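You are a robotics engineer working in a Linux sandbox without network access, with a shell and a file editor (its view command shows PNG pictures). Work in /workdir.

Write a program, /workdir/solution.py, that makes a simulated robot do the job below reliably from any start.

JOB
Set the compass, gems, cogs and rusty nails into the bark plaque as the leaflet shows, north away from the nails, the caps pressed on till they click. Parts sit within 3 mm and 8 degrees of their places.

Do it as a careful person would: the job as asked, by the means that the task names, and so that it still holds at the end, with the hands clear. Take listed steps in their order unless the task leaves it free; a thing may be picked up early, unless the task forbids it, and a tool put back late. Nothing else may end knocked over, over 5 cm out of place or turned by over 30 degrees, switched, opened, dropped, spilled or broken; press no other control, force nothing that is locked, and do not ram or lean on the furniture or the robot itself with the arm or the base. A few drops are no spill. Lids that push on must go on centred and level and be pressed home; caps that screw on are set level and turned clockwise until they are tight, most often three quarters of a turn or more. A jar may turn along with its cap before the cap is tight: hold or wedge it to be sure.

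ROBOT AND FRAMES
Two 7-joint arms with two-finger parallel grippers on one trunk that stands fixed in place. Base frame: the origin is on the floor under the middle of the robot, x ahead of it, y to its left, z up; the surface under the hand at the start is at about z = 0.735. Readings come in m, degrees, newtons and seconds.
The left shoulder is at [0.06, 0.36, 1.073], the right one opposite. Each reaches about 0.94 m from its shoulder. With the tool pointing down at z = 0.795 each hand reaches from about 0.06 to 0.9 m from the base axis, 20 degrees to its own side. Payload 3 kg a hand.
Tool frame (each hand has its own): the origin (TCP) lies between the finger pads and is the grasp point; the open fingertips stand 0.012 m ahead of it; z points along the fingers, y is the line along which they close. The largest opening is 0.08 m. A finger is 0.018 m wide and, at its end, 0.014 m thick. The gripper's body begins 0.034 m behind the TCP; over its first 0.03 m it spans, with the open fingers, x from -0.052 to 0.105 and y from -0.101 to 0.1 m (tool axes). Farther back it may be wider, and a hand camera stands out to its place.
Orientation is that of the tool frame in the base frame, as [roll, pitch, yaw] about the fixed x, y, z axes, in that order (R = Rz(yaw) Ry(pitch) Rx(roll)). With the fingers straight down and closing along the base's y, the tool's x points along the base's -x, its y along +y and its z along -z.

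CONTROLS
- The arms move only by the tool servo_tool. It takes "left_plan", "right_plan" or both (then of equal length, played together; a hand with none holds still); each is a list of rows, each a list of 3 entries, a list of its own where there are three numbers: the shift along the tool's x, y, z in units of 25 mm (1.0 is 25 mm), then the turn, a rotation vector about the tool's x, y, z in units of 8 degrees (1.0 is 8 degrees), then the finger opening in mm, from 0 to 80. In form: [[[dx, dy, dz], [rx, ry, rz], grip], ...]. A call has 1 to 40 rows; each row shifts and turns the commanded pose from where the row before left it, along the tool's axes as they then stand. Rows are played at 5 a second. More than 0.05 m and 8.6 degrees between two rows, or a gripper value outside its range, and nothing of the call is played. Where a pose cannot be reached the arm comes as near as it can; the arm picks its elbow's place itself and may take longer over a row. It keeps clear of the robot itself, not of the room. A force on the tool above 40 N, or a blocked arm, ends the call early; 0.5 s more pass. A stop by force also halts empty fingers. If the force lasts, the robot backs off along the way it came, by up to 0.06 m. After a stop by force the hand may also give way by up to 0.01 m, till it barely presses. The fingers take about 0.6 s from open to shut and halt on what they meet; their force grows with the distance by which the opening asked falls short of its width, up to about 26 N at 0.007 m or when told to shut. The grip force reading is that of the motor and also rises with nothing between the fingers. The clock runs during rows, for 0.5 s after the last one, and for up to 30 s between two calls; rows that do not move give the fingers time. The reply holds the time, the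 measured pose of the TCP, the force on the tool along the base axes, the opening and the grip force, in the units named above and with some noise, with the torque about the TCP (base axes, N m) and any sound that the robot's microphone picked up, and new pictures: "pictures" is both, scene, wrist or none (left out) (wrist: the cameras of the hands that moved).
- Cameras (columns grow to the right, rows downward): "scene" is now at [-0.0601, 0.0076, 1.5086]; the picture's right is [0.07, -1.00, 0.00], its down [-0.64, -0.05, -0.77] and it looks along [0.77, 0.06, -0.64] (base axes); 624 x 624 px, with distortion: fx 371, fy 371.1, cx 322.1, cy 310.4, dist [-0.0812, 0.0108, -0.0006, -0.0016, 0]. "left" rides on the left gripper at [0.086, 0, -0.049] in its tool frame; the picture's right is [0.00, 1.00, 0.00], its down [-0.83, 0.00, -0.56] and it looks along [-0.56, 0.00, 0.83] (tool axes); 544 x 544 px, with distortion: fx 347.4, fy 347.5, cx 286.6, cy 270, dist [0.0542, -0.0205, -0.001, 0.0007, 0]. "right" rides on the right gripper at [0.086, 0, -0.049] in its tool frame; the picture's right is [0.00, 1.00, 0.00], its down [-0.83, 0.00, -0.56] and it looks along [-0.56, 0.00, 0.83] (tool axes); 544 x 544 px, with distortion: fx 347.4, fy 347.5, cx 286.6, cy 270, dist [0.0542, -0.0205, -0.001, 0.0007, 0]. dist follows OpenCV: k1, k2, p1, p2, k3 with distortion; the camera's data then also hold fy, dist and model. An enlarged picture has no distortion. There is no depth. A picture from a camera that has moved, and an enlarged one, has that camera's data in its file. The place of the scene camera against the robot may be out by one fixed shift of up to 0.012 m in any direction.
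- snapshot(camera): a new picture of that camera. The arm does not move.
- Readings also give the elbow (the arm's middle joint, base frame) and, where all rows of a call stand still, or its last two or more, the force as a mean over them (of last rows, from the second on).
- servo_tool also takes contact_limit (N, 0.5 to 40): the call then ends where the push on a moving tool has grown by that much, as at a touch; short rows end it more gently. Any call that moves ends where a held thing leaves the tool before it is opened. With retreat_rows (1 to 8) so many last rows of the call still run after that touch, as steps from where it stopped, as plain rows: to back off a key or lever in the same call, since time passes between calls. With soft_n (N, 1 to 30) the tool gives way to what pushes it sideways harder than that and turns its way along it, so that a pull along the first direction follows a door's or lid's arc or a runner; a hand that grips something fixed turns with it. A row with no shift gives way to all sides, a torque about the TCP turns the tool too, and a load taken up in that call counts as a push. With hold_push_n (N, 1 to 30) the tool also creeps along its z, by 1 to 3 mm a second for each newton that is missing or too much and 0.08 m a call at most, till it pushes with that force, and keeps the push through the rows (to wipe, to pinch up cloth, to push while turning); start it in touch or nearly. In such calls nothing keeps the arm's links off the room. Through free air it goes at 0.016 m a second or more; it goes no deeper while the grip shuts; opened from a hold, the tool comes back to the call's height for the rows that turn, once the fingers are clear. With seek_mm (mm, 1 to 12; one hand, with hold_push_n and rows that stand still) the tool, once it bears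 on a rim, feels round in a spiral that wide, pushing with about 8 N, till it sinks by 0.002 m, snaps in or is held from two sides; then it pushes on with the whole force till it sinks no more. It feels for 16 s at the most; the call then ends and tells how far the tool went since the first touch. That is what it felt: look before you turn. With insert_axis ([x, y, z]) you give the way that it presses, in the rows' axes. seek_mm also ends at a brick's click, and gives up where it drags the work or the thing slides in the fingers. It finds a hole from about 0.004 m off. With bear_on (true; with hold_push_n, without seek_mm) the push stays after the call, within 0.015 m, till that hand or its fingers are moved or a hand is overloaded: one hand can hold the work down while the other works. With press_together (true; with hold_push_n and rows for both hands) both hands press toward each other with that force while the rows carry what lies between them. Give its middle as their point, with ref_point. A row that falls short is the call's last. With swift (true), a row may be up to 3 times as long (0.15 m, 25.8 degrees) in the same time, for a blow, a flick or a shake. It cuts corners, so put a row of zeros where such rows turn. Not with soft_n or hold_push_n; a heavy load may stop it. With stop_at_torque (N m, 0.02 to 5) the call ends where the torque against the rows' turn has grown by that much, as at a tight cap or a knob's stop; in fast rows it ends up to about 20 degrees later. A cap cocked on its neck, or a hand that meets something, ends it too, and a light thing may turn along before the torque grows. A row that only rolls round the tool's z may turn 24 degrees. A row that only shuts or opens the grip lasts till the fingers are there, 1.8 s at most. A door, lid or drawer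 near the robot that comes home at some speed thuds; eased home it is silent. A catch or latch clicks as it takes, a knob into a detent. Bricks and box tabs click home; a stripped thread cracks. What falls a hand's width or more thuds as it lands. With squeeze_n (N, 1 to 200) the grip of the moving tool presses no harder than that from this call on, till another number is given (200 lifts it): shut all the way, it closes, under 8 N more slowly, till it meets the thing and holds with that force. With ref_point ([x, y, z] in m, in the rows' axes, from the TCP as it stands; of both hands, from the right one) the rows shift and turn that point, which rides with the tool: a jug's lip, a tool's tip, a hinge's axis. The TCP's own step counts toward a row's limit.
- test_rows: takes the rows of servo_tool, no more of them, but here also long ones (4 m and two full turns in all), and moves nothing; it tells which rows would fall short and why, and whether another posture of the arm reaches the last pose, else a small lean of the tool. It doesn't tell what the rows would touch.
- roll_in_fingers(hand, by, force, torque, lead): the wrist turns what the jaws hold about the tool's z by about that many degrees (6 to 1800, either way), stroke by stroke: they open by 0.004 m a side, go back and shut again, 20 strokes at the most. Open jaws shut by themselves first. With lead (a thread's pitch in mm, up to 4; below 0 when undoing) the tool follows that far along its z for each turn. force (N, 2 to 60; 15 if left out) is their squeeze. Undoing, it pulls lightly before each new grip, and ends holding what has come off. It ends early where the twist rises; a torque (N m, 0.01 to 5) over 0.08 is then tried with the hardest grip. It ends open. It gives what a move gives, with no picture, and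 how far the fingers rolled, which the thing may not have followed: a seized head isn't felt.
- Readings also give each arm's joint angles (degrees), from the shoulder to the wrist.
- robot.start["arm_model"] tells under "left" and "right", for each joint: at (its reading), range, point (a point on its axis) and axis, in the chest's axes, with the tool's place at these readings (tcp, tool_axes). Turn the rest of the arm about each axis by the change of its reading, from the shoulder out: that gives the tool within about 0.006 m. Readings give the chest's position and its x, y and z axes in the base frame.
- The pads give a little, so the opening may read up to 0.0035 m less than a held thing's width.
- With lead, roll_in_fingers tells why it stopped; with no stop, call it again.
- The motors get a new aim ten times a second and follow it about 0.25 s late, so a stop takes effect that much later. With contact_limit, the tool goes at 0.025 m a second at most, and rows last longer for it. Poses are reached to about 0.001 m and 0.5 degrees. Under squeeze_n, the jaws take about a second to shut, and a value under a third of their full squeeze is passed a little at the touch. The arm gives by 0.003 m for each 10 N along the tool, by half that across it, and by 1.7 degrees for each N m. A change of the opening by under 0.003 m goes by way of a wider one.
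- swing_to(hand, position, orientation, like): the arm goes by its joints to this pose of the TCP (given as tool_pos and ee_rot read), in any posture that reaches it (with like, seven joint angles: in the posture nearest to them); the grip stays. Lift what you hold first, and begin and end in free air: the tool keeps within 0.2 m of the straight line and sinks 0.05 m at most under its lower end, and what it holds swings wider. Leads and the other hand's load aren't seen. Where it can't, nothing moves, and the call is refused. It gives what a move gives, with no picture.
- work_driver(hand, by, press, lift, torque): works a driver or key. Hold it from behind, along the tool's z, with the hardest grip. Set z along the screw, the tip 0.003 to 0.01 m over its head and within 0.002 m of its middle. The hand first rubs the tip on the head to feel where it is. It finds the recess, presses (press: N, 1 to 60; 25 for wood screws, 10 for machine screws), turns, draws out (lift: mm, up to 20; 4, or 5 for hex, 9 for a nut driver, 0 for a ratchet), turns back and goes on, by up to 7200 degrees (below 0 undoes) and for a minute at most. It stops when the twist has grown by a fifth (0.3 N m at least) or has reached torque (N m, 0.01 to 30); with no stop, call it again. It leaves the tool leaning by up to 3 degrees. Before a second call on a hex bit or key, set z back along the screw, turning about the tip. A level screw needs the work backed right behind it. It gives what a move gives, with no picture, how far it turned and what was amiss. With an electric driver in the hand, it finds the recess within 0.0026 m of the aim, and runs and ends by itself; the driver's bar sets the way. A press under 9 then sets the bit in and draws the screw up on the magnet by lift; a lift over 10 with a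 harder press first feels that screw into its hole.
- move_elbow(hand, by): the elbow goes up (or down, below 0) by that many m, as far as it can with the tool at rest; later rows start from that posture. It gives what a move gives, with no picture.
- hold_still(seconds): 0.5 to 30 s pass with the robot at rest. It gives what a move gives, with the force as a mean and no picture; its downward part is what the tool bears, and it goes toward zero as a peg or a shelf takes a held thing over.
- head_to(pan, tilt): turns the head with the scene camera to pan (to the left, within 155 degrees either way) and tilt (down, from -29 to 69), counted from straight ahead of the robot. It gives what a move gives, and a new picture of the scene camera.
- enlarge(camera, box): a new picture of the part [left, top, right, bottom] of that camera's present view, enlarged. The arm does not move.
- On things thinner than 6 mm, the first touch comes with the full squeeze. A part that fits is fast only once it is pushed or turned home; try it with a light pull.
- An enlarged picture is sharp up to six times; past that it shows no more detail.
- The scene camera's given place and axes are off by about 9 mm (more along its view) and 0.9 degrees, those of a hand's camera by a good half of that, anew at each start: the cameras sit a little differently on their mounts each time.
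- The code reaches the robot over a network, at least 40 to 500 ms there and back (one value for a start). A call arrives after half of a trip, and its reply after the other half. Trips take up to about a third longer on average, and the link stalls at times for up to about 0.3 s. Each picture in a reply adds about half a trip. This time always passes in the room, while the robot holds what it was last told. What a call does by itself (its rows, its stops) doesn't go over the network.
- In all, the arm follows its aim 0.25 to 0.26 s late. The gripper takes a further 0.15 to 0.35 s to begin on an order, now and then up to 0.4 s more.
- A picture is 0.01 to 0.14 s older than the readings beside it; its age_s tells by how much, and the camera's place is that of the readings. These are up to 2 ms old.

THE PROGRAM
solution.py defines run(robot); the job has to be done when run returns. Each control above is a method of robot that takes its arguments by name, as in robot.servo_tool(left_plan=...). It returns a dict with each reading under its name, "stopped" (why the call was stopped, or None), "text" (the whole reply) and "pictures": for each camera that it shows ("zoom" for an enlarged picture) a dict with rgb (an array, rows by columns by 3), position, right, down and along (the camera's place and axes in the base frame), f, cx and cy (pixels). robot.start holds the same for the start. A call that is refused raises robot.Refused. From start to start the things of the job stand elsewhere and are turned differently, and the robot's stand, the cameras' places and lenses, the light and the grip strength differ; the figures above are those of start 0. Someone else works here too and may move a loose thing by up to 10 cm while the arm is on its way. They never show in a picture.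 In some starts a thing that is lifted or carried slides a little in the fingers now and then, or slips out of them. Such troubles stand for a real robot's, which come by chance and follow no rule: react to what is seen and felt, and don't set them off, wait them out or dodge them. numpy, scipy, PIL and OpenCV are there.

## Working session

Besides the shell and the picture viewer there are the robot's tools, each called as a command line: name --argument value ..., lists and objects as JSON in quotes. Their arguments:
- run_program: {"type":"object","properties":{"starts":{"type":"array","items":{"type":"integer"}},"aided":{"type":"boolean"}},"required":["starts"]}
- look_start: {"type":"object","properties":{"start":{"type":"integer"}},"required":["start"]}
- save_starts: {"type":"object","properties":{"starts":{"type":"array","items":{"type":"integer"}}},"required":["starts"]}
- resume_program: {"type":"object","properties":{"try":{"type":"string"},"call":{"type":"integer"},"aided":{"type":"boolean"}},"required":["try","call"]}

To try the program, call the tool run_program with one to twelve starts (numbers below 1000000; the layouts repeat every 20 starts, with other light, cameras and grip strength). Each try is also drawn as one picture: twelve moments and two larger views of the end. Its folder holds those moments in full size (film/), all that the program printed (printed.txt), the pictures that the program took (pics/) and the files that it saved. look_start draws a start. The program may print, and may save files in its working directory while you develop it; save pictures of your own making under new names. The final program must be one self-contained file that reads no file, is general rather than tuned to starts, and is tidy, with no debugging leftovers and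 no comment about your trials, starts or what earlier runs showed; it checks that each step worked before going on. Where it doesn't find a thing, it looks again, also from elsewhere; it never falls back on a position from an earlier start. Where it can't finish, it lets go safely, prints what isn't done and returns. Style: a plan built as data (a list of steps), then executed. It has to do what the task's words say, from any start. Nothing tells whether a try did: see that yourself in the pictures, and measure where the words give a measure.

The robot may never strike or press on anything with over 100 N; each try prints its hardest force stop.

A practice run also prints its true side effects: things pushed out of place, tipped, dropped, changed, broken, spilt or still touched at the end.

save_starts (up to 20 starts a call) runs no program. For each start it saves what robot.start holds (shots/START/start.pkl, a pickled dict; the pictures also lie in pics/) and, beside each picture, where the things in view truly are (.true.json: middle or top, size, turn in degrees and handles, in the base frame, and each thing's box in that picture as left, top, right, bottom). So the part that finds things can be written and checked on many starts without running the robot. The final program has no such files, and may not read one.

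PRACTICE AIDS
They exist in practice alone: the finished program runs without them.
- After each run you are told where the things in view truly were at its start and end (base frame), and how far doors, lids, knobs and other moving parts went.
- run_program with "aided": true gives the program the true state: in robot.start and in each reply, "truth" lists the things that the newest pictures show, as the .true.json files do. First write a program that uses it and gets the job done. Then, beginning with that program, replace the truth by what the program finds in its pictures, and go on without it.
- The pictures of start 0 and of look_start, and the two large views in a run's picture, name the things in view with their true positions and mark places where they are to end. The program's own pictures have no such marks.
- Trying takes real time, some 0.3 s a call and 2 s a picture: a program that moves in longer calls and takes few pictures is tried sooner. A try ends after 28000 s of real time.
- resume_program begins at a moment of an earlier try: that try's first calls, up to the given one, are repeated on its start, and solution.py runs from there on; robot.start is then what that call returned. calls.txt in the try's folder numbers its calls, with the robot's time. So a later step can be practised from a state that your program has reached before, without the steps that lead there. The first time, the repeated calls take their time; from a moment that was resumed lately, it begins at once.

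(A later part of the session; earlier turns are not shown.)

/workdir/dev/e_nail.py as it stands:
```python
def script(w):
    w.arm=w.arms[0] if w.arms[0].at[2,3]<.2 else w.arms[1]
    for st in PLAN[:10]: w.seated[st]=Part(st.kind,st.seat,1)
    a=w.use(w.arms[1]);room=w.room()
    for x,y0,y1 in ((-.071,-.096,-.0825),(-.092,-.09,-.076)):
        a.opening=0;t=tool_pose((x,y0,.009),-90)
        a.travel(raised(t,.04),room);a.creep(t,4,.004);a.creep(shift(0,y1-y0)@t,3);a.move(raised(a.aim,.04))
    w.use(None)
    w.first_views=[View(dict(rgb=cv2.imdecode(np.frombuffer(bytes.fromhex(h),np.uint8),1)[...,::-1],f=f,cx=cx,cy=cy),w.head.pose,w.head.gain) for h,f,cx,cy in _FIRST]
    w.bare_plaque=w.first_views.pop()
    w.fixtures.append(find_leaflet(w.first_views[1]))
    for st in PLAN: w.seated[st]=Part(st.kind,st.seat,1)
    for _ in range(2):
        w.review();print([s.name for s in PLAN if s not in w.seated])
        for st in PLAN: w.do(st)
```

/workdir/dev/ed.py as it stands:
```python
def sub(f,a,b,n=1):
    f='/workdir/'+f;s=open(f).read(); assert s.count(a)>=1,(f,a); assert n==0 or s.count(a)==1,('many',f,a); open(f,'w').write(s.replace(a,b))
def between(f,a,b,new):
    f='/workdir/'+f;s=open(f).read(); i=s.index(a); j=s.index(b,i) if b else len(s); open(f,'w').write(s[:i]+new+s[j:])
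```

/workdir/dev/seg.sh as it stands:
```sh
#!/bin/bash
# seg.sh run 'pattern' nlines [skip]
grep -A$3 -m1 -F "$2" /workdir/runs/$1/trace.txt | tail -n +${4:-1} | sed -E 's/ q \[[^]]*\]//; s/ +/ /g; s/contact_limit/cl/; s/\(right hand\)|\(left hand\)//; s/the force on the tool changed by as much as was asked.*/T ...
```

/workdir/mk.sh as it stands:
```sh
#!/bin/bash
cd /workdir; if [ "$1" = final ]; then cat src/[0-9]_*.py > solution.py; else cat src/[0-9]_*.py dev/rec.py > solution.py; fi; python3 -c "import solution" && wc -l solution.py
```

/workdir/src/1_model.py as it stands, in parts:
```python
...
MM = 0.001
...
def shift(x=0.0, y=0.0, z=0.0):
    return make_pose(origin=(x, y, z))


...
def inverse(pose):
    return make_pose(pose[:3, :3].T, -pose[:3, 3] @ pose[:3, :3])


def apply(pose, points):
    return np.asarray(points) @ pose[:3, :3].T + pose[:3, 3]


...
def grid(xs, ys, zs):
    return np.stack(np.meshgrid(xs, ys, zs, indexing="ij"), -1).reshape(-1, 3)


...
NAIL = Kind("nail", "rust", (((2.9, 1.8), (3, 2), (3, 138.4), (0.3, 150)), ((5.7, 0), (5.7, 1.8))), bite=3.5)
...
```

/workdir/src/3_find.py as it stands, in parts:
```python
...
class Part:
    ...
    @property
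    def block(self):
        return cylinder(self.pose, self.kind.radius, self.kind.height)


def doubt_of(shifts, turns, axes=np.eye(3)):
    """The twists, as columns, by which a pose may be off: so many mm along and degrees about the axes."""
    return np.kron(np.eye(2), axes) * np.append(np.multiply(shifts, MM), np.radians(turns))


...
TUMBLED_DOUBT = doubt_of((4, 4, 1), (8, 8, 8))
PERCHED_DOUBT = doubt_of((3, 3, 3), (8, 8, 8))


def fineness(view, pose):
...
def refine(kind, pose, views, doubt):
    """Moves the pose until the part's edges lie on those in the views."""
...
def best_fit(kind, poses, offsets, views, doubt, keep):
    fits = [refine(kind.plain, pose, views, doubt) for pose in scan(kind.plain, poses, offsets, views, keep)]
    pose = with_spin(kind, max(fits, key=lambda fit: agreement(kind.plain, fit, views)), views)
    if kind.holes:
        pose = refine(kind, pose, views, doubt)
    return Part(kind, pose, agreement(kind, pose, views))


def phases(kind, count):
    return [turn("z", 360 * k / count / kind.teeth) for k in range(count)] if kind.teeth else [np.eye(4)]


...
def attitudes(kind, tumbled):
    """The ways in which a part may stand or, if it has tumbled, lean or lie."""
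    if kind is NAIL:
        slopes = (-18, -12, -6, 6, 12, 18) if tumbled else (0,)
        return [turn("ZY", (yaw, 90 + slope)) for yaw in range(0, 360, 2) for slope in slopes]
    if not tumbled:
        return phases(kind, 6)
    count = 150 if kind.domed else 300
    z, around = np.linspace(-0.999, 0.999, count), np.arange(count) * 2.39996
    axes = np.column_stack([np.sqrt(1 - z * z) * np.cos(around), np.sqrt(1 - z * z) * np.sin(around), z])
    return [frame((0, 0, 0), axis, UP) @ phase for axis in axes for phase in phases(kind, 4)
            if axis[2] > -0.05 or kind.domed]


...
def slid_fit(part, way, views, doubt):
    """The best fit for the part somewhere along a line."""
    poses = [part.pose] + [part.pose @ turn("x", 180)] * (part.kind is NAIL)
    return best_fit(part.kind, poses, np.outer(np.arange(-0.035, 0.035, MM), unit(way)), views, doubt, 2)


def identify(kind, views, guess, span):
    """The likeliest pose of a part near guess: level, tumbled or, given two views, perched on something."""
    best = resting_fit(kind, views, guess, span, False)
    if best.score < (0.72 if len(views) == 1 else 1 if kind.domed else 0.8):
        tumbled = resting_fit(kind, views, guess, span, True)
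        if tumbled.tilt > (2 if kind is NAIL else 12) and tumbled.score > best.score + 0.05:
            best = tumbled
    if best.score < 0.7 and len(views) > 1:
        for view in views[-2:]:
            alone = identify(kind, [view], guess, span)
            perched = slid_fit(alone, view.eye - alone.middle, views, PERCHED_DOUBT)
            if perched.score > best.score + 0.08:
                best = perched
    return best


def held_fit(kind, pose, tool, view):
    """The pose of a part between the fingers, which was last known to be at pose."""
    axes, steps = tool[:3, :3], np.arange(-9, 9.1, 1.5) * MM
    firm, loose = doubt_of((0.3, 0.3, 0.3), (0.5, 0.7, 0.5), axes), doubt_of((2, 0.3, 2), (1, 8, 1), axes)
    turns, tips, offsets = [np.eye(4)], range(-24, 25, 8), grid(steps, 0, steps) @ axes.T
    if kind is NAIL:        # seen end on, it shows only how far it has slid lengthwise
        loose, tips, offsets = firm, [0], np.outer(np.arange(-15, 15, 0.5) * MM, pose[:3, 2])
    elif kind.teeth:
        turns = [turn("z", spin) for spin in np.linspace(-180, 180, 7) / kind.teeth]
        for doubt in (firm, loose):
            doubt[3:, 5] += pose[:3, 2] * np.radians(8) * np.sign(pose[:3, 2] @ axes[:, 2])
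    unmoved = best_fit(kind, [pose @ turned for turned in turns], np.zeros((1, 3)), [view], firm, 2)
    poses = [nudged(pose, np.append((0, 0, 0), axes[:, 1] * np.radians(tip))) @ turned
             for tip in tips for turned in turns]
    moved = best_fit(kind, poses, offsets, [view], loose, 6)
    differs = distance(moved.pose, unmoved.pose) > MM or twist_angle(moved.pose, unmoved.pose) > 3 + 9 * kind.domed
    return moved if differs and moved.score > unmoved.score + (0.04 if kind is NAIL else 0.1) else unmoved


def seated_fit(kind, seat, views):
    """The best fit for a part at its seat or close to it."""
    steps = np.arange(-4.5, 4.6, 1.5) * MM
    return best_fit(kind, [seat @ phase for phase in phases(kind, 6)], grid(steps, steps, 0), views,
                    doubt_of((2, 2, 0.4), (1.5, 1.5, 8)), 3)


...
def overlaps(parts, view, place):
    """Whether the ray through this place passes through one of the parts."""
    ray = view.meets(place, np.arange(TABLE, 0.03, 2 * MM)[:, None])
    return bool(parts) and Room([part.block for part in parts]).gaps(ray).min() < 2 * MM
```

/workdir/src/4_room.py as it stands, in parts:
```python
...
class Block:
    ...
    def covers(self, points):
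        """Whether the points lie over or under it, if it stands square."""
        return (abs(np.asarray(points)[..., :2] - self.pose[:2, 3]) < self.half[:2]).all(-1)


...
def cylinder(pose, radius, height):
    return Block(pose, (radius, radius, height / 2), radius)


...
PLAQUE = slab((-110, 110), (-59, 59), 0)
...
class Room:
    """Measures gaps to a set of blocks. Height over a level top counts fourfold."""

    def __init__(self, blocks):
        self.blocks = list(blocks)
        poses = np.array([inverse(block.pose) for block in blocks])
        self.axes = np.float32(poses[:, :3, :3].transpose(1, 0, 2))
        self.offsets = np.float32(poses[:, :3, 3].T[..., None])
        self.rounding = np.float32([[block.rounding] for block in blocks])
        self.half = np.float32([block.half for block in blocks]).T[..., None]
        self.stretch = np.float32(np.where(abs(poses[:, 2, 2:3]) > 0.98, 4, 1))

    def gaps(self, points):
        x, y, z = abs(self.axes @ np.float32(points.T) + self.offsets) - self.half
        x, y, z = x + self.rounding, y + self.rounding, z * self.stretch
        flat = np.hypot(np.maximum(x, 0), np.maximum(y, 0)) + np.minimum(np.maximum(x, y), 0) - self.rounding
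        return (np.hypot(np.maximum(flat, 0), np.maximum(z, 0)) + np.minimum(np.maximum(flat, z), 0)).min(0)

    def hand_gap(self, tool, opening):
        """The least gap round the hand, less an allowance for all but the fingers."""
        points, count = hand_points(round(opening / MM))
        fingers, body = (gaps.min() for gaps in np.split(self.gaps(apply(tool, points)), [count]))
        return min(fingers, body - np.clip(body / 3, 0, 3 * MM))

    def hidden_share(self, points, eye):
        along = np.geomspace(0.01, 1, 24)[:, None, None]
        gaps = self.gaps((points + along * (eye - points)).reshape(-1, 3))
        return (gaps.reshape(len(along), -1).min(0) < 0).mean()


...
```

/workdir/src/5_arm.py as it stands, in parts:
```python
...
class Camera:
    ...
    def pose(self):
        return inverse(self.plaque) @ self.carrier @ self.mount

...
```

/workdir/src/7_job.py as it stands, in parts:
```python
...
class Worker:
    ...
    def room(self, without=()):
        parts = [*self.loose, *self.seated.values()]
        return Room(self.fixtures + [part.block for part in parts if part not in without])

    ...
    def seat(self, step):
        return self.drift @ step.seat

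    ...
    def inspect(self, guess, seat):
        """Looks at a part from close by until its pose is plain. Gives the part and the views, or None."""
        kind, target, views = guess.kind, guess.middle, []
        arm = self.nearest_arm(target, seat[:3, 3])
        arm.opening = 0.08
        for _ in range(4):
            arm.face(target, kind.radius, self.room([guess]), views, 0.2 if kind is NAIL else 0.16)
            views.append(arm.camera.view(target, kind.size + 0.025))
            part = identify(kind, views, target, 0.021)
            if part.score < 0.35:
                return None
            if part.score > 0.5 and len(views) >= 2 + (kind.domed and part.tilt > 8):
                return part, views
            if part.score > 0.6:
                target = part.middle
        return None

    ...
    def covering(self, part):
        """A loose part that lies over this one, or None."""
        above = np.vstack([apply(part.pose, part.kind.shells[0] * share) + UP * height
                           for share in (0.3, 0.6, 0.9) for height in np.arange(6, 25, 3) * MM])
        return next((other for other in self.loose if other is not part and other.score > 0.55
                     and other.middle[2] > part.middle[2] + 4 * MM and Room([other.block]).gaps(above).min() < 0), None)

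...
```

```bash
cd /workdir/dev && python3 - <<'E'
from ed import *
sub('src/3_find.py','''    def block(self):
        return cylinder(self.pose, self.kind.radius, self.kind.height)
''','''    def blocks(self):
        return [cylinder(self.pose @ shift(0, 0, (z.min() + z.max()) / 2), x.max(), np.ptp(z))
                for x, _, z in (shell.T for shell in self.kind.shells)]
''')
sub('src/3_find.py','Room([part.block for part in parts])','Room([], parts)')
sub('src/4_room.py','''    """Measures gaps to a set of blocks. Height over a level top counts fourfold."""

    def __init__(self, blocks):
        self.blocks = list(blocks)
''','''    """Measures gaps to a set of blocks and parts. Height over a level top counts fourfold."""

    def __init__(self, fixtures, parts):
        blocks = fixtures + [block for part in parts for block in part.blocks]
''')
sub('src/7_job.py','Room(self.fixtures + [part.block for part in parts if part not in without])','Room(self.fixtures, [part for part in parts if part not in without])')
sub('src/7_job.py','Room([other.block])','Room([], [other])')
sub('src/3_find.py','''    if kind is NAIL:        # seen end on, it shows only how far it has slid lengthwise
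        loose, tips, offsets = firm, [0], np.outer(np.arange(-15, 15, 0.5) * MM, pose[:3, 2])
''','''    if kind is NAIL:        # only its end under the camera shows how far it has slid lengthwise
        end = apply(inverse(tool), pose[:3, 3])[0] + kind.height / 2
        slides = np.arange(-15, 15, 0.5) * MM if 0.03 < end < 0.085 else [0]
        loose, tips, offsets = firm, [0], np.outer(slides, pose[:3, 2])
''')
sub('src/3_find.py','''    steps = np.arange(-4.5, 4.6, 1.5) * MM
    return best_fit(kind, [seat @ phase for phase in phases(kind, 6)], grid(steps, steps, 0), views,
                    doubt_of((2, 2, 0.4), (1.5, 1.5, 8)), 3)
''','''    if kind is NAIL:
        return slid_fit(Part(kind, refine(kind, seat, views, SEATED_DOUBT)), seat[:3, 2], views, SEATED_DOUBT)
    steps = np.arange(-4.5, 4.6, 1.5) * MM
    return best_fit(kind, [seat @ phase for phase in phases(kind, 6)], grid(steps, steps, 0), views, SEATED_DOUBT, 3)
''')
sub('src/3_find.py','''PERCHED_DOUBT = doubt_of((3, 3, 3), (8, 8, 8))
''','''PERCHED_DOUBT = doubt_of((3, 3, 3), (8, 8, 8))
SEATED_DOUBT = doubt_of((2, 2, 0.4), (1.5, 1.5, 8))
''')
sub('src/3_find.py','''(0.72 if len(views) == 1 else 1 if kind.domed else 0.8)''','''(0.72 if len(views) == 1 or kind is NAIL else 1 if kind.domed else 0.8)''')
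sub('src/7_job.py','identify(kind, views, target, 0.021)','identify(kind, views, target, 0.0105 if PLAQUE.covers(target) else 0.021)')
E
grep -n '\.block\b' ../src/*.py; python3 exp.py 012_start0 e_nail.py
```

```text
(no output)
```

resume_program --try "012_start0" --call 390 --aided true

```text
start 0: the program ran to its end; ended at 933 s after 142 calls; force stops 0; side effects: none; picture: runs/019_start0/film.png
truly, at the start (base frame, m): brass bezel middle [0.47, -0.092, 0.756], turned 40.0 degrees; large compass middle [0.754, -0.263, 0.761], turned -65.0 degrees; teal resin gem middle [0.663, -0.136, 0.762], turned 168.0 degrees; orange resin gem middle [0.744, -0.094, 0.762], turned -89.0 degrees; large brass cog middle [0.466, 0.079, 0.75], turned 22.0 degrees; medium copper cog middle [0.594, -0.094, 0.757], turned 135.0 degrees; small steel cog middle [0.483, -0.219, 0.757], turned 64.0 degrees; long rusty nail middle [0.602, 0.225, 0.768], turned -90.0 degrees; long rusty nail middle [0.65, 0.225, 0.768], turned -90.0 degrees; long rusty nail middle [0.698, 0.225, 0.768], turned -90.0 degrees; black dome cap middle [0.433, -0.024, 0.742], turned 26.0 degrees; black dome cap middle [0.596, 0.125, 0.76], turned -129.0 degrees; black dome cap middle [0.544, 0.122, 0.76], turned 124.0 degrees; bark plaque middle [0.622, 0.025, 0.772], turned -90.0 degrees; plaque work board middle [0.627, 0.025, 0.751], turned -90.0 degrees; blue work t-shirt middle [0.629, 0.551, 0.785], its own corners (two of the hem, then the upper outer ends) [[0.586, 0.453, 0.741], [0.605, 0.485, 0.74], [0.669, 0.455, 0.769], [0.654, 0.455, 0.743]], the middle of its top edge [0.651, 0.61, 0.818], 12% lying open
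truly, at the end (base frame, m): brass bezel middle [0.694, 0.013, 0.776], turned 15.0 degrees; large compass middle [0.694, 0.013, 0.784], turned -90.0 degrees; teal resin gem middle [0.681, 0.062, 0.779], turned 170.0 degrees; orange resin gem middle [0.651, -0.016, 0.779], turned -88.0 degrees; large brass cog middle [0.63, 0.052, 0.779], turned -90.0 degrees; medium copper cog middle [0.621, 0.013, 0.779], turned -90.0 degrees; small steel cog middle [0.606, -0.014, 0.779], turned 71.0 degrees; long rusty nail middle [0.552, 0.021, 0.775], turned -89.0 degrees; long rusty nail middle [0.531, 0.026, 0.775], turned 91.0 degrees; long rusty nail middle [0.573, 0.028, 0.775], turned 90.0 degrees; black dome cap middle [0.622, 0.013, 0.79], turned 26.0 degrees; black dome cap middle [0.631, 0.052, 0.79], turned -122.0 degrees; black dome cap middle [0.606, -0.014, 0.79], turned 126.0 degrees; blue work t-shirt middle [0.629, 0.551, 0.785], its own corners (two of the hem, then the upper outer ends) [[0.586, 0.453, 0.741], [0.605, 0.485, 0.74], [0.669, 0.455, 0.769], [0.654, 0.455, 0.743]], the middle of its top edge [0.651, 0.61, 0.818], 12% lying open; washing basket middle [0.635, 0.555, 0.777], turned 180.0 degrees; folded blue t-shirt middle [0.664, -0.524, 0.764], turned -89.0 degrees
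['nail into the middle groove', 'nail into the south groove']
[]
```

```bash
cd /workdir; dev/seg.sh 019_start0 'review' 360 | grep -v '^ \. .* {} \|seated_fit [^n]\|plaque_drift' | grep -v '^ \. .*\]$' | cut -c1-150 | head -70
```

```text
> review =========
< seated_fit nail [-69.9 3.7 0. ] T1 yaw-89 s0.65 off [0.7 6.5 0. ] ok=False [0.0s z1]
< seated_fit nail [-70.4 3.3 0.1] T0 yaw-89 s0.68 | err [-0.4 -0.7 0.1] T0 yaw-90.0 off [0.2 6.1 0.1] ok=False [0.1s z2]
< seated_fit nail [-70.6 3.4 0.4] T0 yaw-90 s0.66 | err [-0.6 -0.6 0.4] T0 yaw-90.0 off [-0.1 6.3 0.4] ok=False [0.1s z4]
< seated_fit nail [-70.2 3.5 -0.2] T0 yaw-90 s0.65 | err [-0.2 -0.5 -0.2] T0 yaw-90.0 off [ 0.5 6.3 -0.2] ok=False [0.1s z6]
< seated_fit nail [-50.1 0.5 0. ] T1 yaw89 s0.61 | err [-0.1 -2.5 0. ] T0 yaw90.0 off [-0.4 -2.7 0. ] ok=False [0.0s z7]
< seated_fit nail [-49.2 3.1 0.1] T0 yaw90 s0.68 | err [0.8 0.1 0.1] T0 yaw90.0 off [ 0.5 -0.2 0.1] ok=True [0.1s z8]
< seated_fit nail [-92.2 10.2 0. ] T0 yaw90 s0.63 | err [-0.2 -0.8 0. ] T0 yaw90.0 off [-0.5 6.9 0. ] ok=False [0.0s z8]
< seated_fit nail [-91.7 10.4 -0. ] T0 yaw90 s0.65 | err [ 0.3 -0.6 -0. ] T0 yaw90.0 off [-0.1 7.1 -0. ] ok=False [0.1s z9]
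< seated_fit nail [-92. 10.3 -0.3] T0 yaw90 s0.66 | err [ 0. -0.7 -0.3] T0 yaw90.0 off [-0.1 7.1 -0.3] ok=False [0.1s z11]
< seated_fit nail [-91.8 10.5 -0.2] T0 yaw90 s0.68 | err [ 0.2 -0.5 -0.2] T0 yaw90.0 off [-0.2 7.4 -0.2] ok=False [0.2s z13]
> attempt ======== nail into the middle groove #0 t=680.9 call=41
< survey 
 nail [-70.5 3.5 0. ] T0 yaw-89 s0.68 | err [-0.5 -0.5 0. ] T0 yaw-90.0
 nail [-91.2 10.2 0. ] T0 yaw91 s0.62 | err [ 0.8 -0.8 0. ] T0 yaw90.0 [59.1s z17]
 id nail [-70.2 3.4 0.1] T0 yaw-90 s0.72 | err [-0.2 -0.6 0.1] T0 yaw-90.0 [0.5s z18]
 id nail [-69.8 3.5 -0.3] T0 yaw-90 s0.71 | err [ 0.2 -0.5 -0.3] T0 yaw-90.0 [7.7s z19]
< choose NONE [18.4s z19]
> shove 
 . 765.8 l se 15 {'cl': 3} [0.5529, 0.0971, 0.7863] [180.0, 0.1, 180.0] w 0.0002 F [-0.2, 0.4, -0.6] stopped in row 15 : TOUCH
< shove nail [-68.8 -20.1 -1.3] T0 yaw-90 s0.71 | err [ 1.2 -4.1 -1.3] T0 yaw-90.0 [8.9s z19]
> attempt ======== nail into the middle groove #1 t=767.9 call=57
 id nail [-69.9 -16.9 -0. ] T0 yaw-90 s0.73 | err [ 0.1 -0.9 -0. ] T0 yaw-90.0 [0.4s z20]
 id nail [-69.6 -16.5 -0.3] T0 yaw-90 s0.76 | err [ 0.4 -0.5 -0.3] T0 yaw-90.0 [0.8s z21]
< choose left [-69.4 -82.4 9.8 -89.9 -0.3 0. ] style (-90.0, 1.2, 66.0) open 14 direct=True [12.8s z21]
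< held_fit nail [-67.9 -15.2 44. ] T0 yaw-90 s0.57 | err [ 1.1 -0.2 0. ] T1 yaw-89.0 moved [ 0. -0.1 0. ] 0.2deg [0.1s z23]
> put_down 
> attempt ======== nail into the middle groove #2 t=813.1 call=81
 . 818.9 l sw 0 {'hand': 'left', 'position': [0.41999999999999993, 0.5000000000000001, 1.0299999999999998], 'orientation': [180.0, 0.0, 160.0000000000
 id nail [-108.1 -157.9 -18.9] T0 yaw-91 s0.83 | err [ 0.9 2.1 -1.9] T1 yaw-90.0 [0.4s z25]
 id nail [-109.1 -159.9 -17.4] T1 yaw-90 s0.80 | err [-0.1 0.1 -0.4] T1 yaw-90.0 [0.5s z26]
< choose right [-109.1 -160.1 -7.7 90.1 -1.1 0. ] style (90.0, 1.2, 0.0) open 14 direct=True [0.6s z26]
< held_fit nail [-108.9 -159.7 27.2] T1 yaw-90 s0.60 | err [ 0.1 -0.7 0.2] T1 yaw-90.0 moved [ 0.2 -0.3 0. ] 0.3deg [0.1s z28]
> insert [-70.5 -3.9 19.3 90.3 0. -0. ]
< held_fit nail [-70.2 -3.5 32.1] T0 yaw-90 s0.57 | err [-0.2 -0.5 0.1] T1 yaw-90.0 moved [ 0.1 -0.1 0. ] 0.1deg [0.1s z30]
< insert [-70.4 -4.1 18.4 90.3 -0.1 -0. ] [0.1s z30]
< seated_fit nail [-70.1 -3.3 0. ] T1 yaw-89 s0.64 | err [0.9 0.7 0. ] T0 yaw-90.0 off [0.1 0.9 0. ] ok=True [0.1s z31]
> attempt ======== nail into the south groove #0 t=855.5 call=111
 id nail [-91.6 7.1 3. ] T0 yaw91 s0.64 | err [ 0.4 -1.9 3. ] T0 yaw91.0 [4.6s z32]
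 id nail [-91.7 7.1 3. ] T0 yaw91 s0.63 | err [ 0.3 -1.9 3. ] T0 yaw91.0 [4.2s z33]
 id nail [-89.5 10.4 2.9] T0 yaw91 s0.65 | err [2.5 1.4 2.9] T0 yaw91.0 [5.4s z33]
 id nail [-91.3 9.9 0.2] T0 yaw91 s0.64 | err [0.7 0.9 0.2] T0 yaw91.0 [18.0s z33]
< choose right [-95.4 69.4 10.4 93.1 -6.9 -18.1] style (-97.5, 2.5, 61.0) open 14 direct=True [15.2s z33]
< held_fit nail [-92. 10.5 43.8] T0 yaw90 s0.52 | err [-0. 0.5 0.8] T0 yaw91.0 moved [ 0. -0.4 -0. ] 0.3deg [0.1s z35]
> insert [-92.1 60.4 20.5 90.5 -7.8 -0. ]
< held_fit nail [-91. 1.7 32. ] T0 yaw91 s0.49 | err [0. 0.7 1. ] T18 yaw91.0 moved [ 0. -0. -0.] 0.2deg [0.1s z37]
< insert [-92.3 60.8 19.4 90.7 -8. -0. ] [0.1s z37]
< seated_fit nail [-90.7 1.6 0.2] T0 yaw91 s0.79 | err [0.3 0.6 0.2] T30 yaw91.0 off [ 0.5 -0.1 0.2] ok=True [0.1s z38]
> review =========
< seated_fit nail [-49.7 2.6 0. ] T1 yaw90 s0.62 | err [-0.7 -0.4 0. ] T0 yaw90.0 off [-0.4 0.5 0. ] ok=True [0.1s z39]
< seated_fit nail [-69.9 -4.3 -0. ] T1 yaw-89 s0.59 | err [ 0.1 -0.3 -0. ] T60 yaw-89.0 off [ 0.3 -0.4 -0. ] ok=True [0.0s z39]
< seated_fit nail [-90.5 1.2 0. ] T0 yaw91 s0.66 | err [0.5 0.2 0. ] T30 yaw91.0 off [ 0.8 -0.7 0. ] ok=True [0.0s z39]
END t 932.7 cpu 154.179367174 zooms 40
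```

```bash
cd /workdir; ./mk.sh
```

```text
1827 solution.py
```

run_program --starts '[21,22,32,35,36,37]' --aided true

```text
start 21: the program ran to its end; ended at 770 s after 524 calls; force stops 0; side effects: none; picture: runs/020_start21/film.png
truly, at the start (base frame, m): brass bezel middle [0.437, -0.079, 0.741], turned -25.0 degrees; large compass middle [0.693, -0.256, 0.761], turned 175.0 degrees; teal resin gem middle [0.657, -0.012, 0.762], turned -99.0 degrees; orange resin gem middle [0.768, -0.196, 0.762], turned -103.0 degrees; large brass cog middle [0.713, 0.254, 0.757], turned -82.0 degrees; medium copper cog middle [0.446, -0.15, 0.739], turned 160.0 degrees; small steel cog middle [0.622, -0.287, 0.757], turned 66.0 degrees; long rusty nail middle [0.602, 0.275, 0.768], turned -90.0 degrees; long rusty nail middle [0.65, 0.275, 0.768], turned -90.0 degrees; long rusty nail middle [0.698, 0.275, 0.768], turned -90.0 degrees; black dome cap middle [0.488, 0.071, 0.76], turned -167.0 degrees; black dome cap middle [0.486, 0.301, 0.76], turned -30.0 degrees; black dome cap middle [0.554, 0.199, 0.76], turned 55.0 degrees; bark plaque middle [0.622, 0.075, 0.772], turned -90.0 degrees; plaque work board middle [0.627, 0.075, 0.751], turned -90.0 degrees; folded blue t-shirt middle [0.664, -0.474, 0.764], turned -89.0 degrees
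truly, at the end (base frame, m): brass bezel middle [0.695, 0.062, 0.776], turned -79.0 degrees; large compass middle [0.695, 0.062, 0.784], turned -90.0 degrees; teal resin gem middle [0.682, 0.112, 0.779], turned -100.0 degrees; orange resin gem middle [0.652, 0.034, 0.779], turned -103.0 degrees; large brass cog middle [0.631, 0.103, 0.779], turned -90.0 degrees; medium copper cog middle [0.621, 0.064, 0.779], turned -90.0 degrees; small steel cog middle [0.605, 0.037, 0.779], turned 30.0 degrees; long rusty nail middle [0.552, 0.073, 0.775], turned -90.0 degrees; long rusty nail middle [0.531, 0.079, 0.775], turned 90.0 degrees; long rusty nail middle [0.573, 0.078, 0.775], turned 90.0 degrees; black dome cap middle [0.622, 0.064, 0.79], turned -132.0 degrees; black dome cap middle [0.606, 0.037, 0.79], turned -49.0 degrees; black dome cap middle [0.631, 0.103, 0.79], turned 54.0 degrees; blue work t-shirt middle [0.629, 0.602, 0.785], its own corners (two of the hem, then the upper outer ends) [[0.586, 0.503, 0.741], [0.604, 0.535, 0.74], [0.669, 0.505, 0.769], [0.654, 0.505, 0.743]], the middle of its top edge [0.65, 0.66, 0.818], 12% lying open; folded blue t-shirt middle [0.664, -0.474, 0.764], turned -89.0 degrees; washing basket middle [0.635, 0.605, 0.777], turned -180.0 degrees
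The plaque is complete.

start 22: the program ran to its end; ended at 734 s after 456 calls; force stops 0; side effects: none; picture: runs/020_start22/film.png
truly, at the start (base frame, m): brass bezel middle [0.469, 0.149, 0.755], turned -125.0 degrees; large compass middle [0.442, -0.14, 0.743], turned -127.0 degrees; teal resin gem middle [0.621, -0.302, 0.762], turned -57.0 degrees; orange resin gem middle [0.673, -0.311, 0.762], turned 20.0 degrees; large brass cog middle [0.757, -0.217, 0.757], turned -32.0 degrees; medium copper cog middle [0.692, -0.21, 0.757], turned 135.0 degrees; small steel cog middle [0.493, -0.252, 0.757], turned 160.0 degrees; long rusty nail middle [0.602, 0.225, 0.768], turned -90.0 degrees; long rusty nail middle [0.65, 0.225, 0.768], turned -90.0 degrees; long rusty nail middle [0.698, 0.225, 0.768], turned -90.0 degrees; black dome cap middle [0.766, 0.227, 0.76], turned 30.0 degrees; black dome cap middle [0.543, 0.312, 0.76], turned 111.0 degrees; black dome cap middle [0.694, 0.328, 0.76], turned -97.0 degrees; bark plaque middle [0.622, 0.025, 0.772], turned -90.0 degrees; plaque work board middle [0.627, 0.025, 0.751], turned -90.0 degrees; folded blue t-shirt middle [0.664, -0.524, 0.764], turned -89.0 degrees
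truly, at the end (base frame, m): brass bezel middle [0.693, 0.012, 0.776], turned -79.0 degrees; large compass middle [0.693, 0.011, 0.784], turned -90.0 degrees; teal resin gem middle [0.68, 0.061, 0.779], turned -57.0 degrees; orange resin gem middle [0.65, -0.017, 0.779], turned 21.0 degrees; large brass cog middle [0.629, 0.053, 0.779], turned -90.0 degrees; medium copper cog middle [0.62, 0.014, 0.779], turned -90.0 degrees; small steel cog middle [0.604, -0.014, 0.779], turned 151.0 degrees; long rusty nail middle [0.571, 0.027, 0.775], turned 90.0 degrees; long rusty nail middle [0.529, 0.027, 0.775], turned 90.0 degrees; long rusty nail middle [0.55, 0.021, 0.775], turned -90.0 degrees; black dome cap middle [0.604, -0.014, 0.79], turned -24.0 degrees; black dome cap middle [0.62, 0.013, 0.79], turned 75.0 degrees; black dome cap middle [0.629, 0.053, 0.79], turned -97.0 degrees; blue work t-shirt middle [0.629, 0.552, 0.785], its own corners (two of the hem, then the upper outer ends) [[0.586, 0.453, 0.741], [0.604, 0.485, 0.74], [0.669, 0.455, 0.769], [0.654, 0.455, 0.743]], the middle of its top edge [0.65, 0.61, 0.818], 12% lying open; washing basket middle [0.635, 0.555, 0.777], turned -180.0 degrees; folded blue t-shirt middle [0.664, -0.524, 0.764], turned -89.0 degrees
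orange gem into its pocket: the orange gem is no longer where it was
nail into the north groove: the nail slipped out of the fingers
The plaque is complete.

start 32: the program ran to its end; ended at 407 s after 290 calls; force stops 0; side effects: none; picture: runs/020_start32/film.png
truly, at the start (base frame, m): brass bezel middle [0.713, -0.115, 0.759], turned 104.0 degrees; large compass middle [0.679, -0.264, 0.761], turned 47.0 degrees; teal resin gem middle [0.769, -0.23, 0.762], turned -165.0 degrees; orange resin gem middle [0.693, -0.204, 0.762], turned 125.0 degrees; large brass cog middle [0.637, -0.079, 0.757], turned 110.0 degrees; medium copper cog middle [0.519, -0.219, 0.757], turned -102.0 degrees; small steel cog middle [0.443, -0.083, 0.739], turned -89.0 degrees; long rusty nail middle [0.602, 0.225, 0.768], turned -90.0 degrees; long rusty nail middle [0.65, 0.225, 0.768], turned -90.0 degrees; long rusty nail middle [0.698, 0.225, 0.768], turned -90.0 degrees; black dome cap middle [0.447, -0.138, 0.742], turned 103.0 degrees; black dome cap middle [0.495, 0.123, 0.76], turned 0.0 degrees; black dome cap middle [0.464, 0.164, 0.743], turned 90.0 degrees; bark plaque middle [0.622, 0.025, 0.772], turned -90.0 degrees; plaque work board middle [0.627, 0.025, 0.751], turned -90.0 degrees; plaque leaflet middle [0.902, 0.02, 0.868], turned -93.0 degrees
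truly, at the end (base frame, m): brass bezel middle [0.694, 0.013, 0.776], turned 104.0 degrees; large compass middle [0.695, 0.013, 0.784], turned -89.0 degrees; teal resin gem middle [0.68, 0.063, 0.779], turned -165.0 degrees; orange resin gem middle [0.65, -0.016, 0.779], turned 126.0 degrees; large brass cog middle [0.63, 0.054, 0.779], turned -90.0 degrees; medium copper cog middle [0.621, 0.014, 0.779], turned -90.0 degrees; small steel cog middle [0.605, -0.013, 0.779], turned -169.0 degrees; long rusty nail middle [0.602, 0.225, 0.768], turned -90.0 degrees; long rusty nail middle [0.65, 0.225, 0.768], turned -90.0 degrees; long rusty nail middle [0.698, 0.225, 0.768], turned -90.0 degrees; black dome cap middle [0.621, 0.014, 0.791], turned -90.0 degrees; black dome cap middle [0.63, 0.054, 0.79], turned 0.0 degrees; black dome cap middle [0.464, 0.164, 0.743], turned 90.0 degrees; blue work t-shirt middle [0.629, 0.551, 0.785], its own corners (two of the hem, then the upper outer ends) [[0.586, 0.453, 0.741], [0.605, 0.485, 0.74], [0.669, 0.455, 0.769], [0.654, 0.455, 0.743]], the middle of its top edge [0.651, 0.61, 0.818], 12% lying open; washing basket middle [0.635, 0.555, 0.777], turned 180.0 degrees; folded blue t-shirt middle [0.664, -0.524, 0.764], turned -89.0 degrees
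cap onto the pin of the medium cog: the right arm fell short of its goal
Stopping: the right arm fell short of its goal
Not done: cap onto the pin of the small cog; nail into the middle groove; nail into the north groove; nail into the south groove

start 35: the program ran to its end; ended at 731 s after 493 calls; force stops 0; side effects: none; picture: runs/020_start35/film.png
truly, at the start (base frame, m): brass bezel middle [0.521, 0.256, 0.756], turned 123.0 degrees; large compass middle [0.74, -0.08, 0.761], turned -159.0 degrees; teal resin gem middle [0.852, 0.131, 0.746], turned 95.0 degrees; orange resin gem middle [0.496, 0.083, 0.744], turned -84.0 degrees; large brass cog middle [0.648, -0.225, 0.757], turned 127.0 degrees; medium copper cog middle [0.588, 0.002, 0.757], turned -82.0 degrees; small steel cog middle [0.625, -0.137, 0.757], turned 111.0 degrees; long rusty nail middle [0.652, 0.325, 0.768], turned -90.0 degrees; long rusty nail middle [0.7, 0.325, 0.768], turned -90.0 degrees; long rusty nail middle [0.748, 0.325, 0.768], turned -90.0 degrees; black dome cap middle [0.497, 0.008, 0.742], turned -135.0 degrees; black dome cap middle [0.64, 0.43, 0.76], turned -105.0 degrees; black dome cap middle [0.77, 0.219, 0.76], turned -165.0 degrees; bark plaque middle [0.672, 0.125, 0.772], turned -90.0 degrees; plaque work board middle [0.677, 0.125, 0.751], turned -90.0 degrees; folded blue t-shirt middle [0.714, -0.424, 0.764], turned -89.0 degrees
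truly, at the end (base frame, m): brass bezel middle [0.746, 0.113, 0.776], turned -180.0 degrees; large compass middle [0.745, 0.113, 0.784], turned -89.0 degrees; teal resin gem middle [0.732, 0.161, 0.779], turned 79.0 degrees; orange resin gem middle [0.702, 0.083, 0.779], turned -84.0 degrees; large brass cog middle [0.682, 0.152, 0.779], turned -90.0 degrees; medium copper cog middle [0.673, 0.113, 0.779], turned -89.0 degrees; small steel cog middle [0.656, 0.086, 0.779], turned 70.0 degrees; long rusty nail middle [0.602, 0.122, 0.775], turned -90.0 degrees; long rusty nail middle [0.581, 0.127, 0.775], turned 90.0 degrees; long rusty nail middle [0.623, 0.128, 0.775], turned 90.0 degrees; black dome cap middle [0.657, 0.086, 0.79], turned -129.0 degrees; black dome cap middle [0.682, 0.152, 0.79], turned -105.0 degrees; black dome cap middle [0.673, 0.113, 0.79], turned 160.0 degrees; blue work t-shirt middle [0.679, 0.652, 0.785], its own corners (two of the hem, then the upper outer ends) [[0.636, 0.553, 0.741], [0.654, 0.585, 0.74], [0.719, 0.555, 0.769], [0.704, 0.555, 0.743]], the middle of its top edge [0.7, 0.71, 0.818], 12% lying open; folded blue t-shirt middle [0.714, -0.424, 0.764], turned -89.0 degrees; washing basket middle [0.685, 0.655, 0.777], turned -180.0 degrees
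bezel into its pocket: the brass bezel is no longer where it was
The plaque is complete.

start 36: the program ran to its end; ended at 751 s after 476 calls; force stops 1, the hardest at 40 N; side effects: none; picture: runs/020_start36/film.png
truly, at the start (base frame, m): brass bezel middle [0.605, -0.147, 0.759], turned 55.0 degrees; large compass middle [0.655, -0.231, 0.761], turned -157.0 degrees; teal resin gem middle [0.487, 0.105, 0.744], turned -58.0 degrees; orange resin gem middle [0.8, -0.128, 0.762], turned 131.0 degrees; large brass cog middle [0.648, -0.299, 0.757], turned -164.0 degrees; medium copper cog middle [0.703, -0.385, 0.757], turned 92.0 degrees; small steel cog middle [0.798, -0.221, 0.757], turned -61.0 degrees; long rusty nail middle [0.652, 0.175, 0.768], turned -90.0 degrees; long rusty nail middle [0.7, 0.175, 0.768], turned -90.0 degrees; long rusty nail middle [0.748, 0.175, 0.768], turned -90.0 degrees; black dome cap middle [0.618, 0.108, 0.76], turned 46.0 degrees; black dome cap middle [0.52, 0.155, 0.742], turned -90.0 degrees; black dome cap middle [0.491, 0.058, 0.742], turned 119.0 degrees; bark plaque middle [0.672, -0.025, 0.772], turned -90.0 degrees; plaque work board middle [0.677, -0.025, 0.751], turned -90.0 degrees
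truly, at the end (base frame, m): brass bezel middle [0.745, -0.038, 0.776], turned 57.0 degrees; large compass middle [0.745, -0.039, 0.784], turned -89.0 degrees; teal resin gem middle [0.732, 0.011, 0.779], turned -57.0 degrees; orange resin gem middle [0.702, -0.067, 0.779], turned 132.0 degrees; large brass cog middle [0.681, 0.002, 0.779], turned -90.0 degrees; medium copper cog middle [0.673, -0.037, 0.779], turned -90.0 degrees; small steel cog middle [0.656, -0.064, 0.779], turned -50.0 degrees; long rusty nail middle [0.623, -0.023, 0.775], turned 90.0 degrees; long rusty nail middle [0.582, -0.023, 0.775], turned 90.0 degrees; long rusty nail middle [0.602, -0.029, 0.775], turned -90.0 degrees; black dome cap middle [0.656, -0.064, 0.79], turned 46.0 degrees; black dome cap middle [0.672, -0.037, 0.79], turned -46.0 degrees; black dome cap middle [0.681, 0.003, 0.79], turned 119.0 degrees; blue work t-shirt middle [0.679, 0.502, 0.785], its own corners (two of the hem, then the upper outer ends) [[0.636, 0.403, 0.741], [0.654, 0.435, 0.74], [0.719, 0.405, 0.769], [0.704, 0.405, 0.743]], the middle of its top edge [0.7, 0.56, 0.818], 12% lying open; washing basket middle [0.685, 0.505, 0.777], turned -180.0 degrees; folded blue t-shirt middle [0.714, -0.574, 0.764], turned -89.0 degrees
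The plaque is complete.

start 37: the program ran to its end; ended at 598 s after 267 calls; force stops 0; side effects: none; picture: runs/020_start37/film.png
truly, at the start (base frame, m): brass bezel middle [0.542, -0.072, 0.741], turned -126.0 degrees; large compass middle [0.806, -0.09, 0.761], turned 118.0 degrees; teal resin gem middle [0.868, -0.201, 0.762], turned 19.0 degrees; orange resin gem middle [0.515, 0.01, 0.746], turned 104.0 degrees; large brass cog middle [0.774, -0.29, 0.757], turned 94.0 degrees; medium copper cog middle [0.675, -0.246, 0.757], turned 90.0 degrees; small steel cog middle [0.611, -0.243, 0.757], turned 73.0 degrees; long rusty nail middle [0.702, 0.225, 0.768], turned -90.0 degrees; long rusty nail middle [0.75, 0.225, 0.768], turned -90.0 degrees; long rusty nail middle [0.798, 0.225, 0.768], turned -90.0 degrees; black dome cap middle [0.828, 0.235, 0.76], turned 114.0 degrees; black dome cap middle [0.616, 0.329, 0.76], turned -17.0 degrees; black dome cap middle [0.689, 0.333, 0.76], turned -37.0 degrees; bark plaque middle [0.722, 0.025, 0.772], turned -90.0 degrees; plaque work board middle [0.727, 0.025, 0.751], turned -90.0 degrees; blue work t-shirt middle [0.729, 0.552, 0.785], its own corners (two of the hem, then the upper outer ends) [[0.686, 0.453, 0.741], [0.704, 0.485, 0.74], [0.769, 0.455, 0.769], [0.754, 0.455, 0.743]], the middle of its top edge [0.75, 0.61, 0.818], 12% lying open
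truly, at the end (base frame, m): large compass middle [0.806, -0.09, 0.761], turned 118.0 degrees; teal resin gem middle [0.623, 0.132, 0.762], turned 43.0 degrees; orange resin gem middle [0.51, 0.034, 0.746], turned 140.0 degrees; long rusty nail middle [0.702, 0.225, 0.768], turned -90.0 degrees; long rusty nail middle [0.75, 0.225, 0.768], turned -90.0 degrees; long rusty nail middle [0.798, 0.225, 0.768], turned -90.0 degrees; black dome cap middle [0.828, 0.235, 0.76], turned 114.0 degrees; black dome cap middle [0.616, 0.329, 0.76], turned -17.0 degrees; black dome cap middle [0.689, 0.333, 0.76], turned -37.0 degrees; bark plaque middle [0.723, 0.024, 0.772], turned -90.0 degrees; plaque work board middle [0.727, 0.025, 0.751], turned -90.0 degrees; blue work t-shirt middle [0.729, 0.552, 0.785], its own corners (two of the hem, then the upper outer ends) [[0.686, 0.453, 0.741], [0.704, 0.485, 0.74], [0.769, 0.455, 0.769], [0.754, 0.455, 0.743]], the middle of its top edge [0.75, 0.61, 0.818], 12% lying open; washing basket middle [0.735, 0.555, 0.777], turned -180.0 degrees
teal gem into its pocket: the teal gem is not in its seat
teal gem into its pocket: the fingers did not close on the teal gem
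teal gem into its pocket: the fingers met something on the way to the teal gem
teal gem into its pocket: the teal gem is no longer where it was
orange gem into its pocket: the fingers did not close on the orange gem
Stopping: the right arm fell short of its goal
The hand is not clear: the right arm fell short of its goal
Not done: teal gem into its pocket; orange gem into its pocket; bezel into its pocket; compass into the bezel; large cog onto its pin; medium cog onto its pin; small cog onto its pin; cap onto the pin of the large cog; cap onto the pin of the medium cog; cap onto the pin of the small cog; nail into the middle groove; nail into the north groove; nail into the south groove
```

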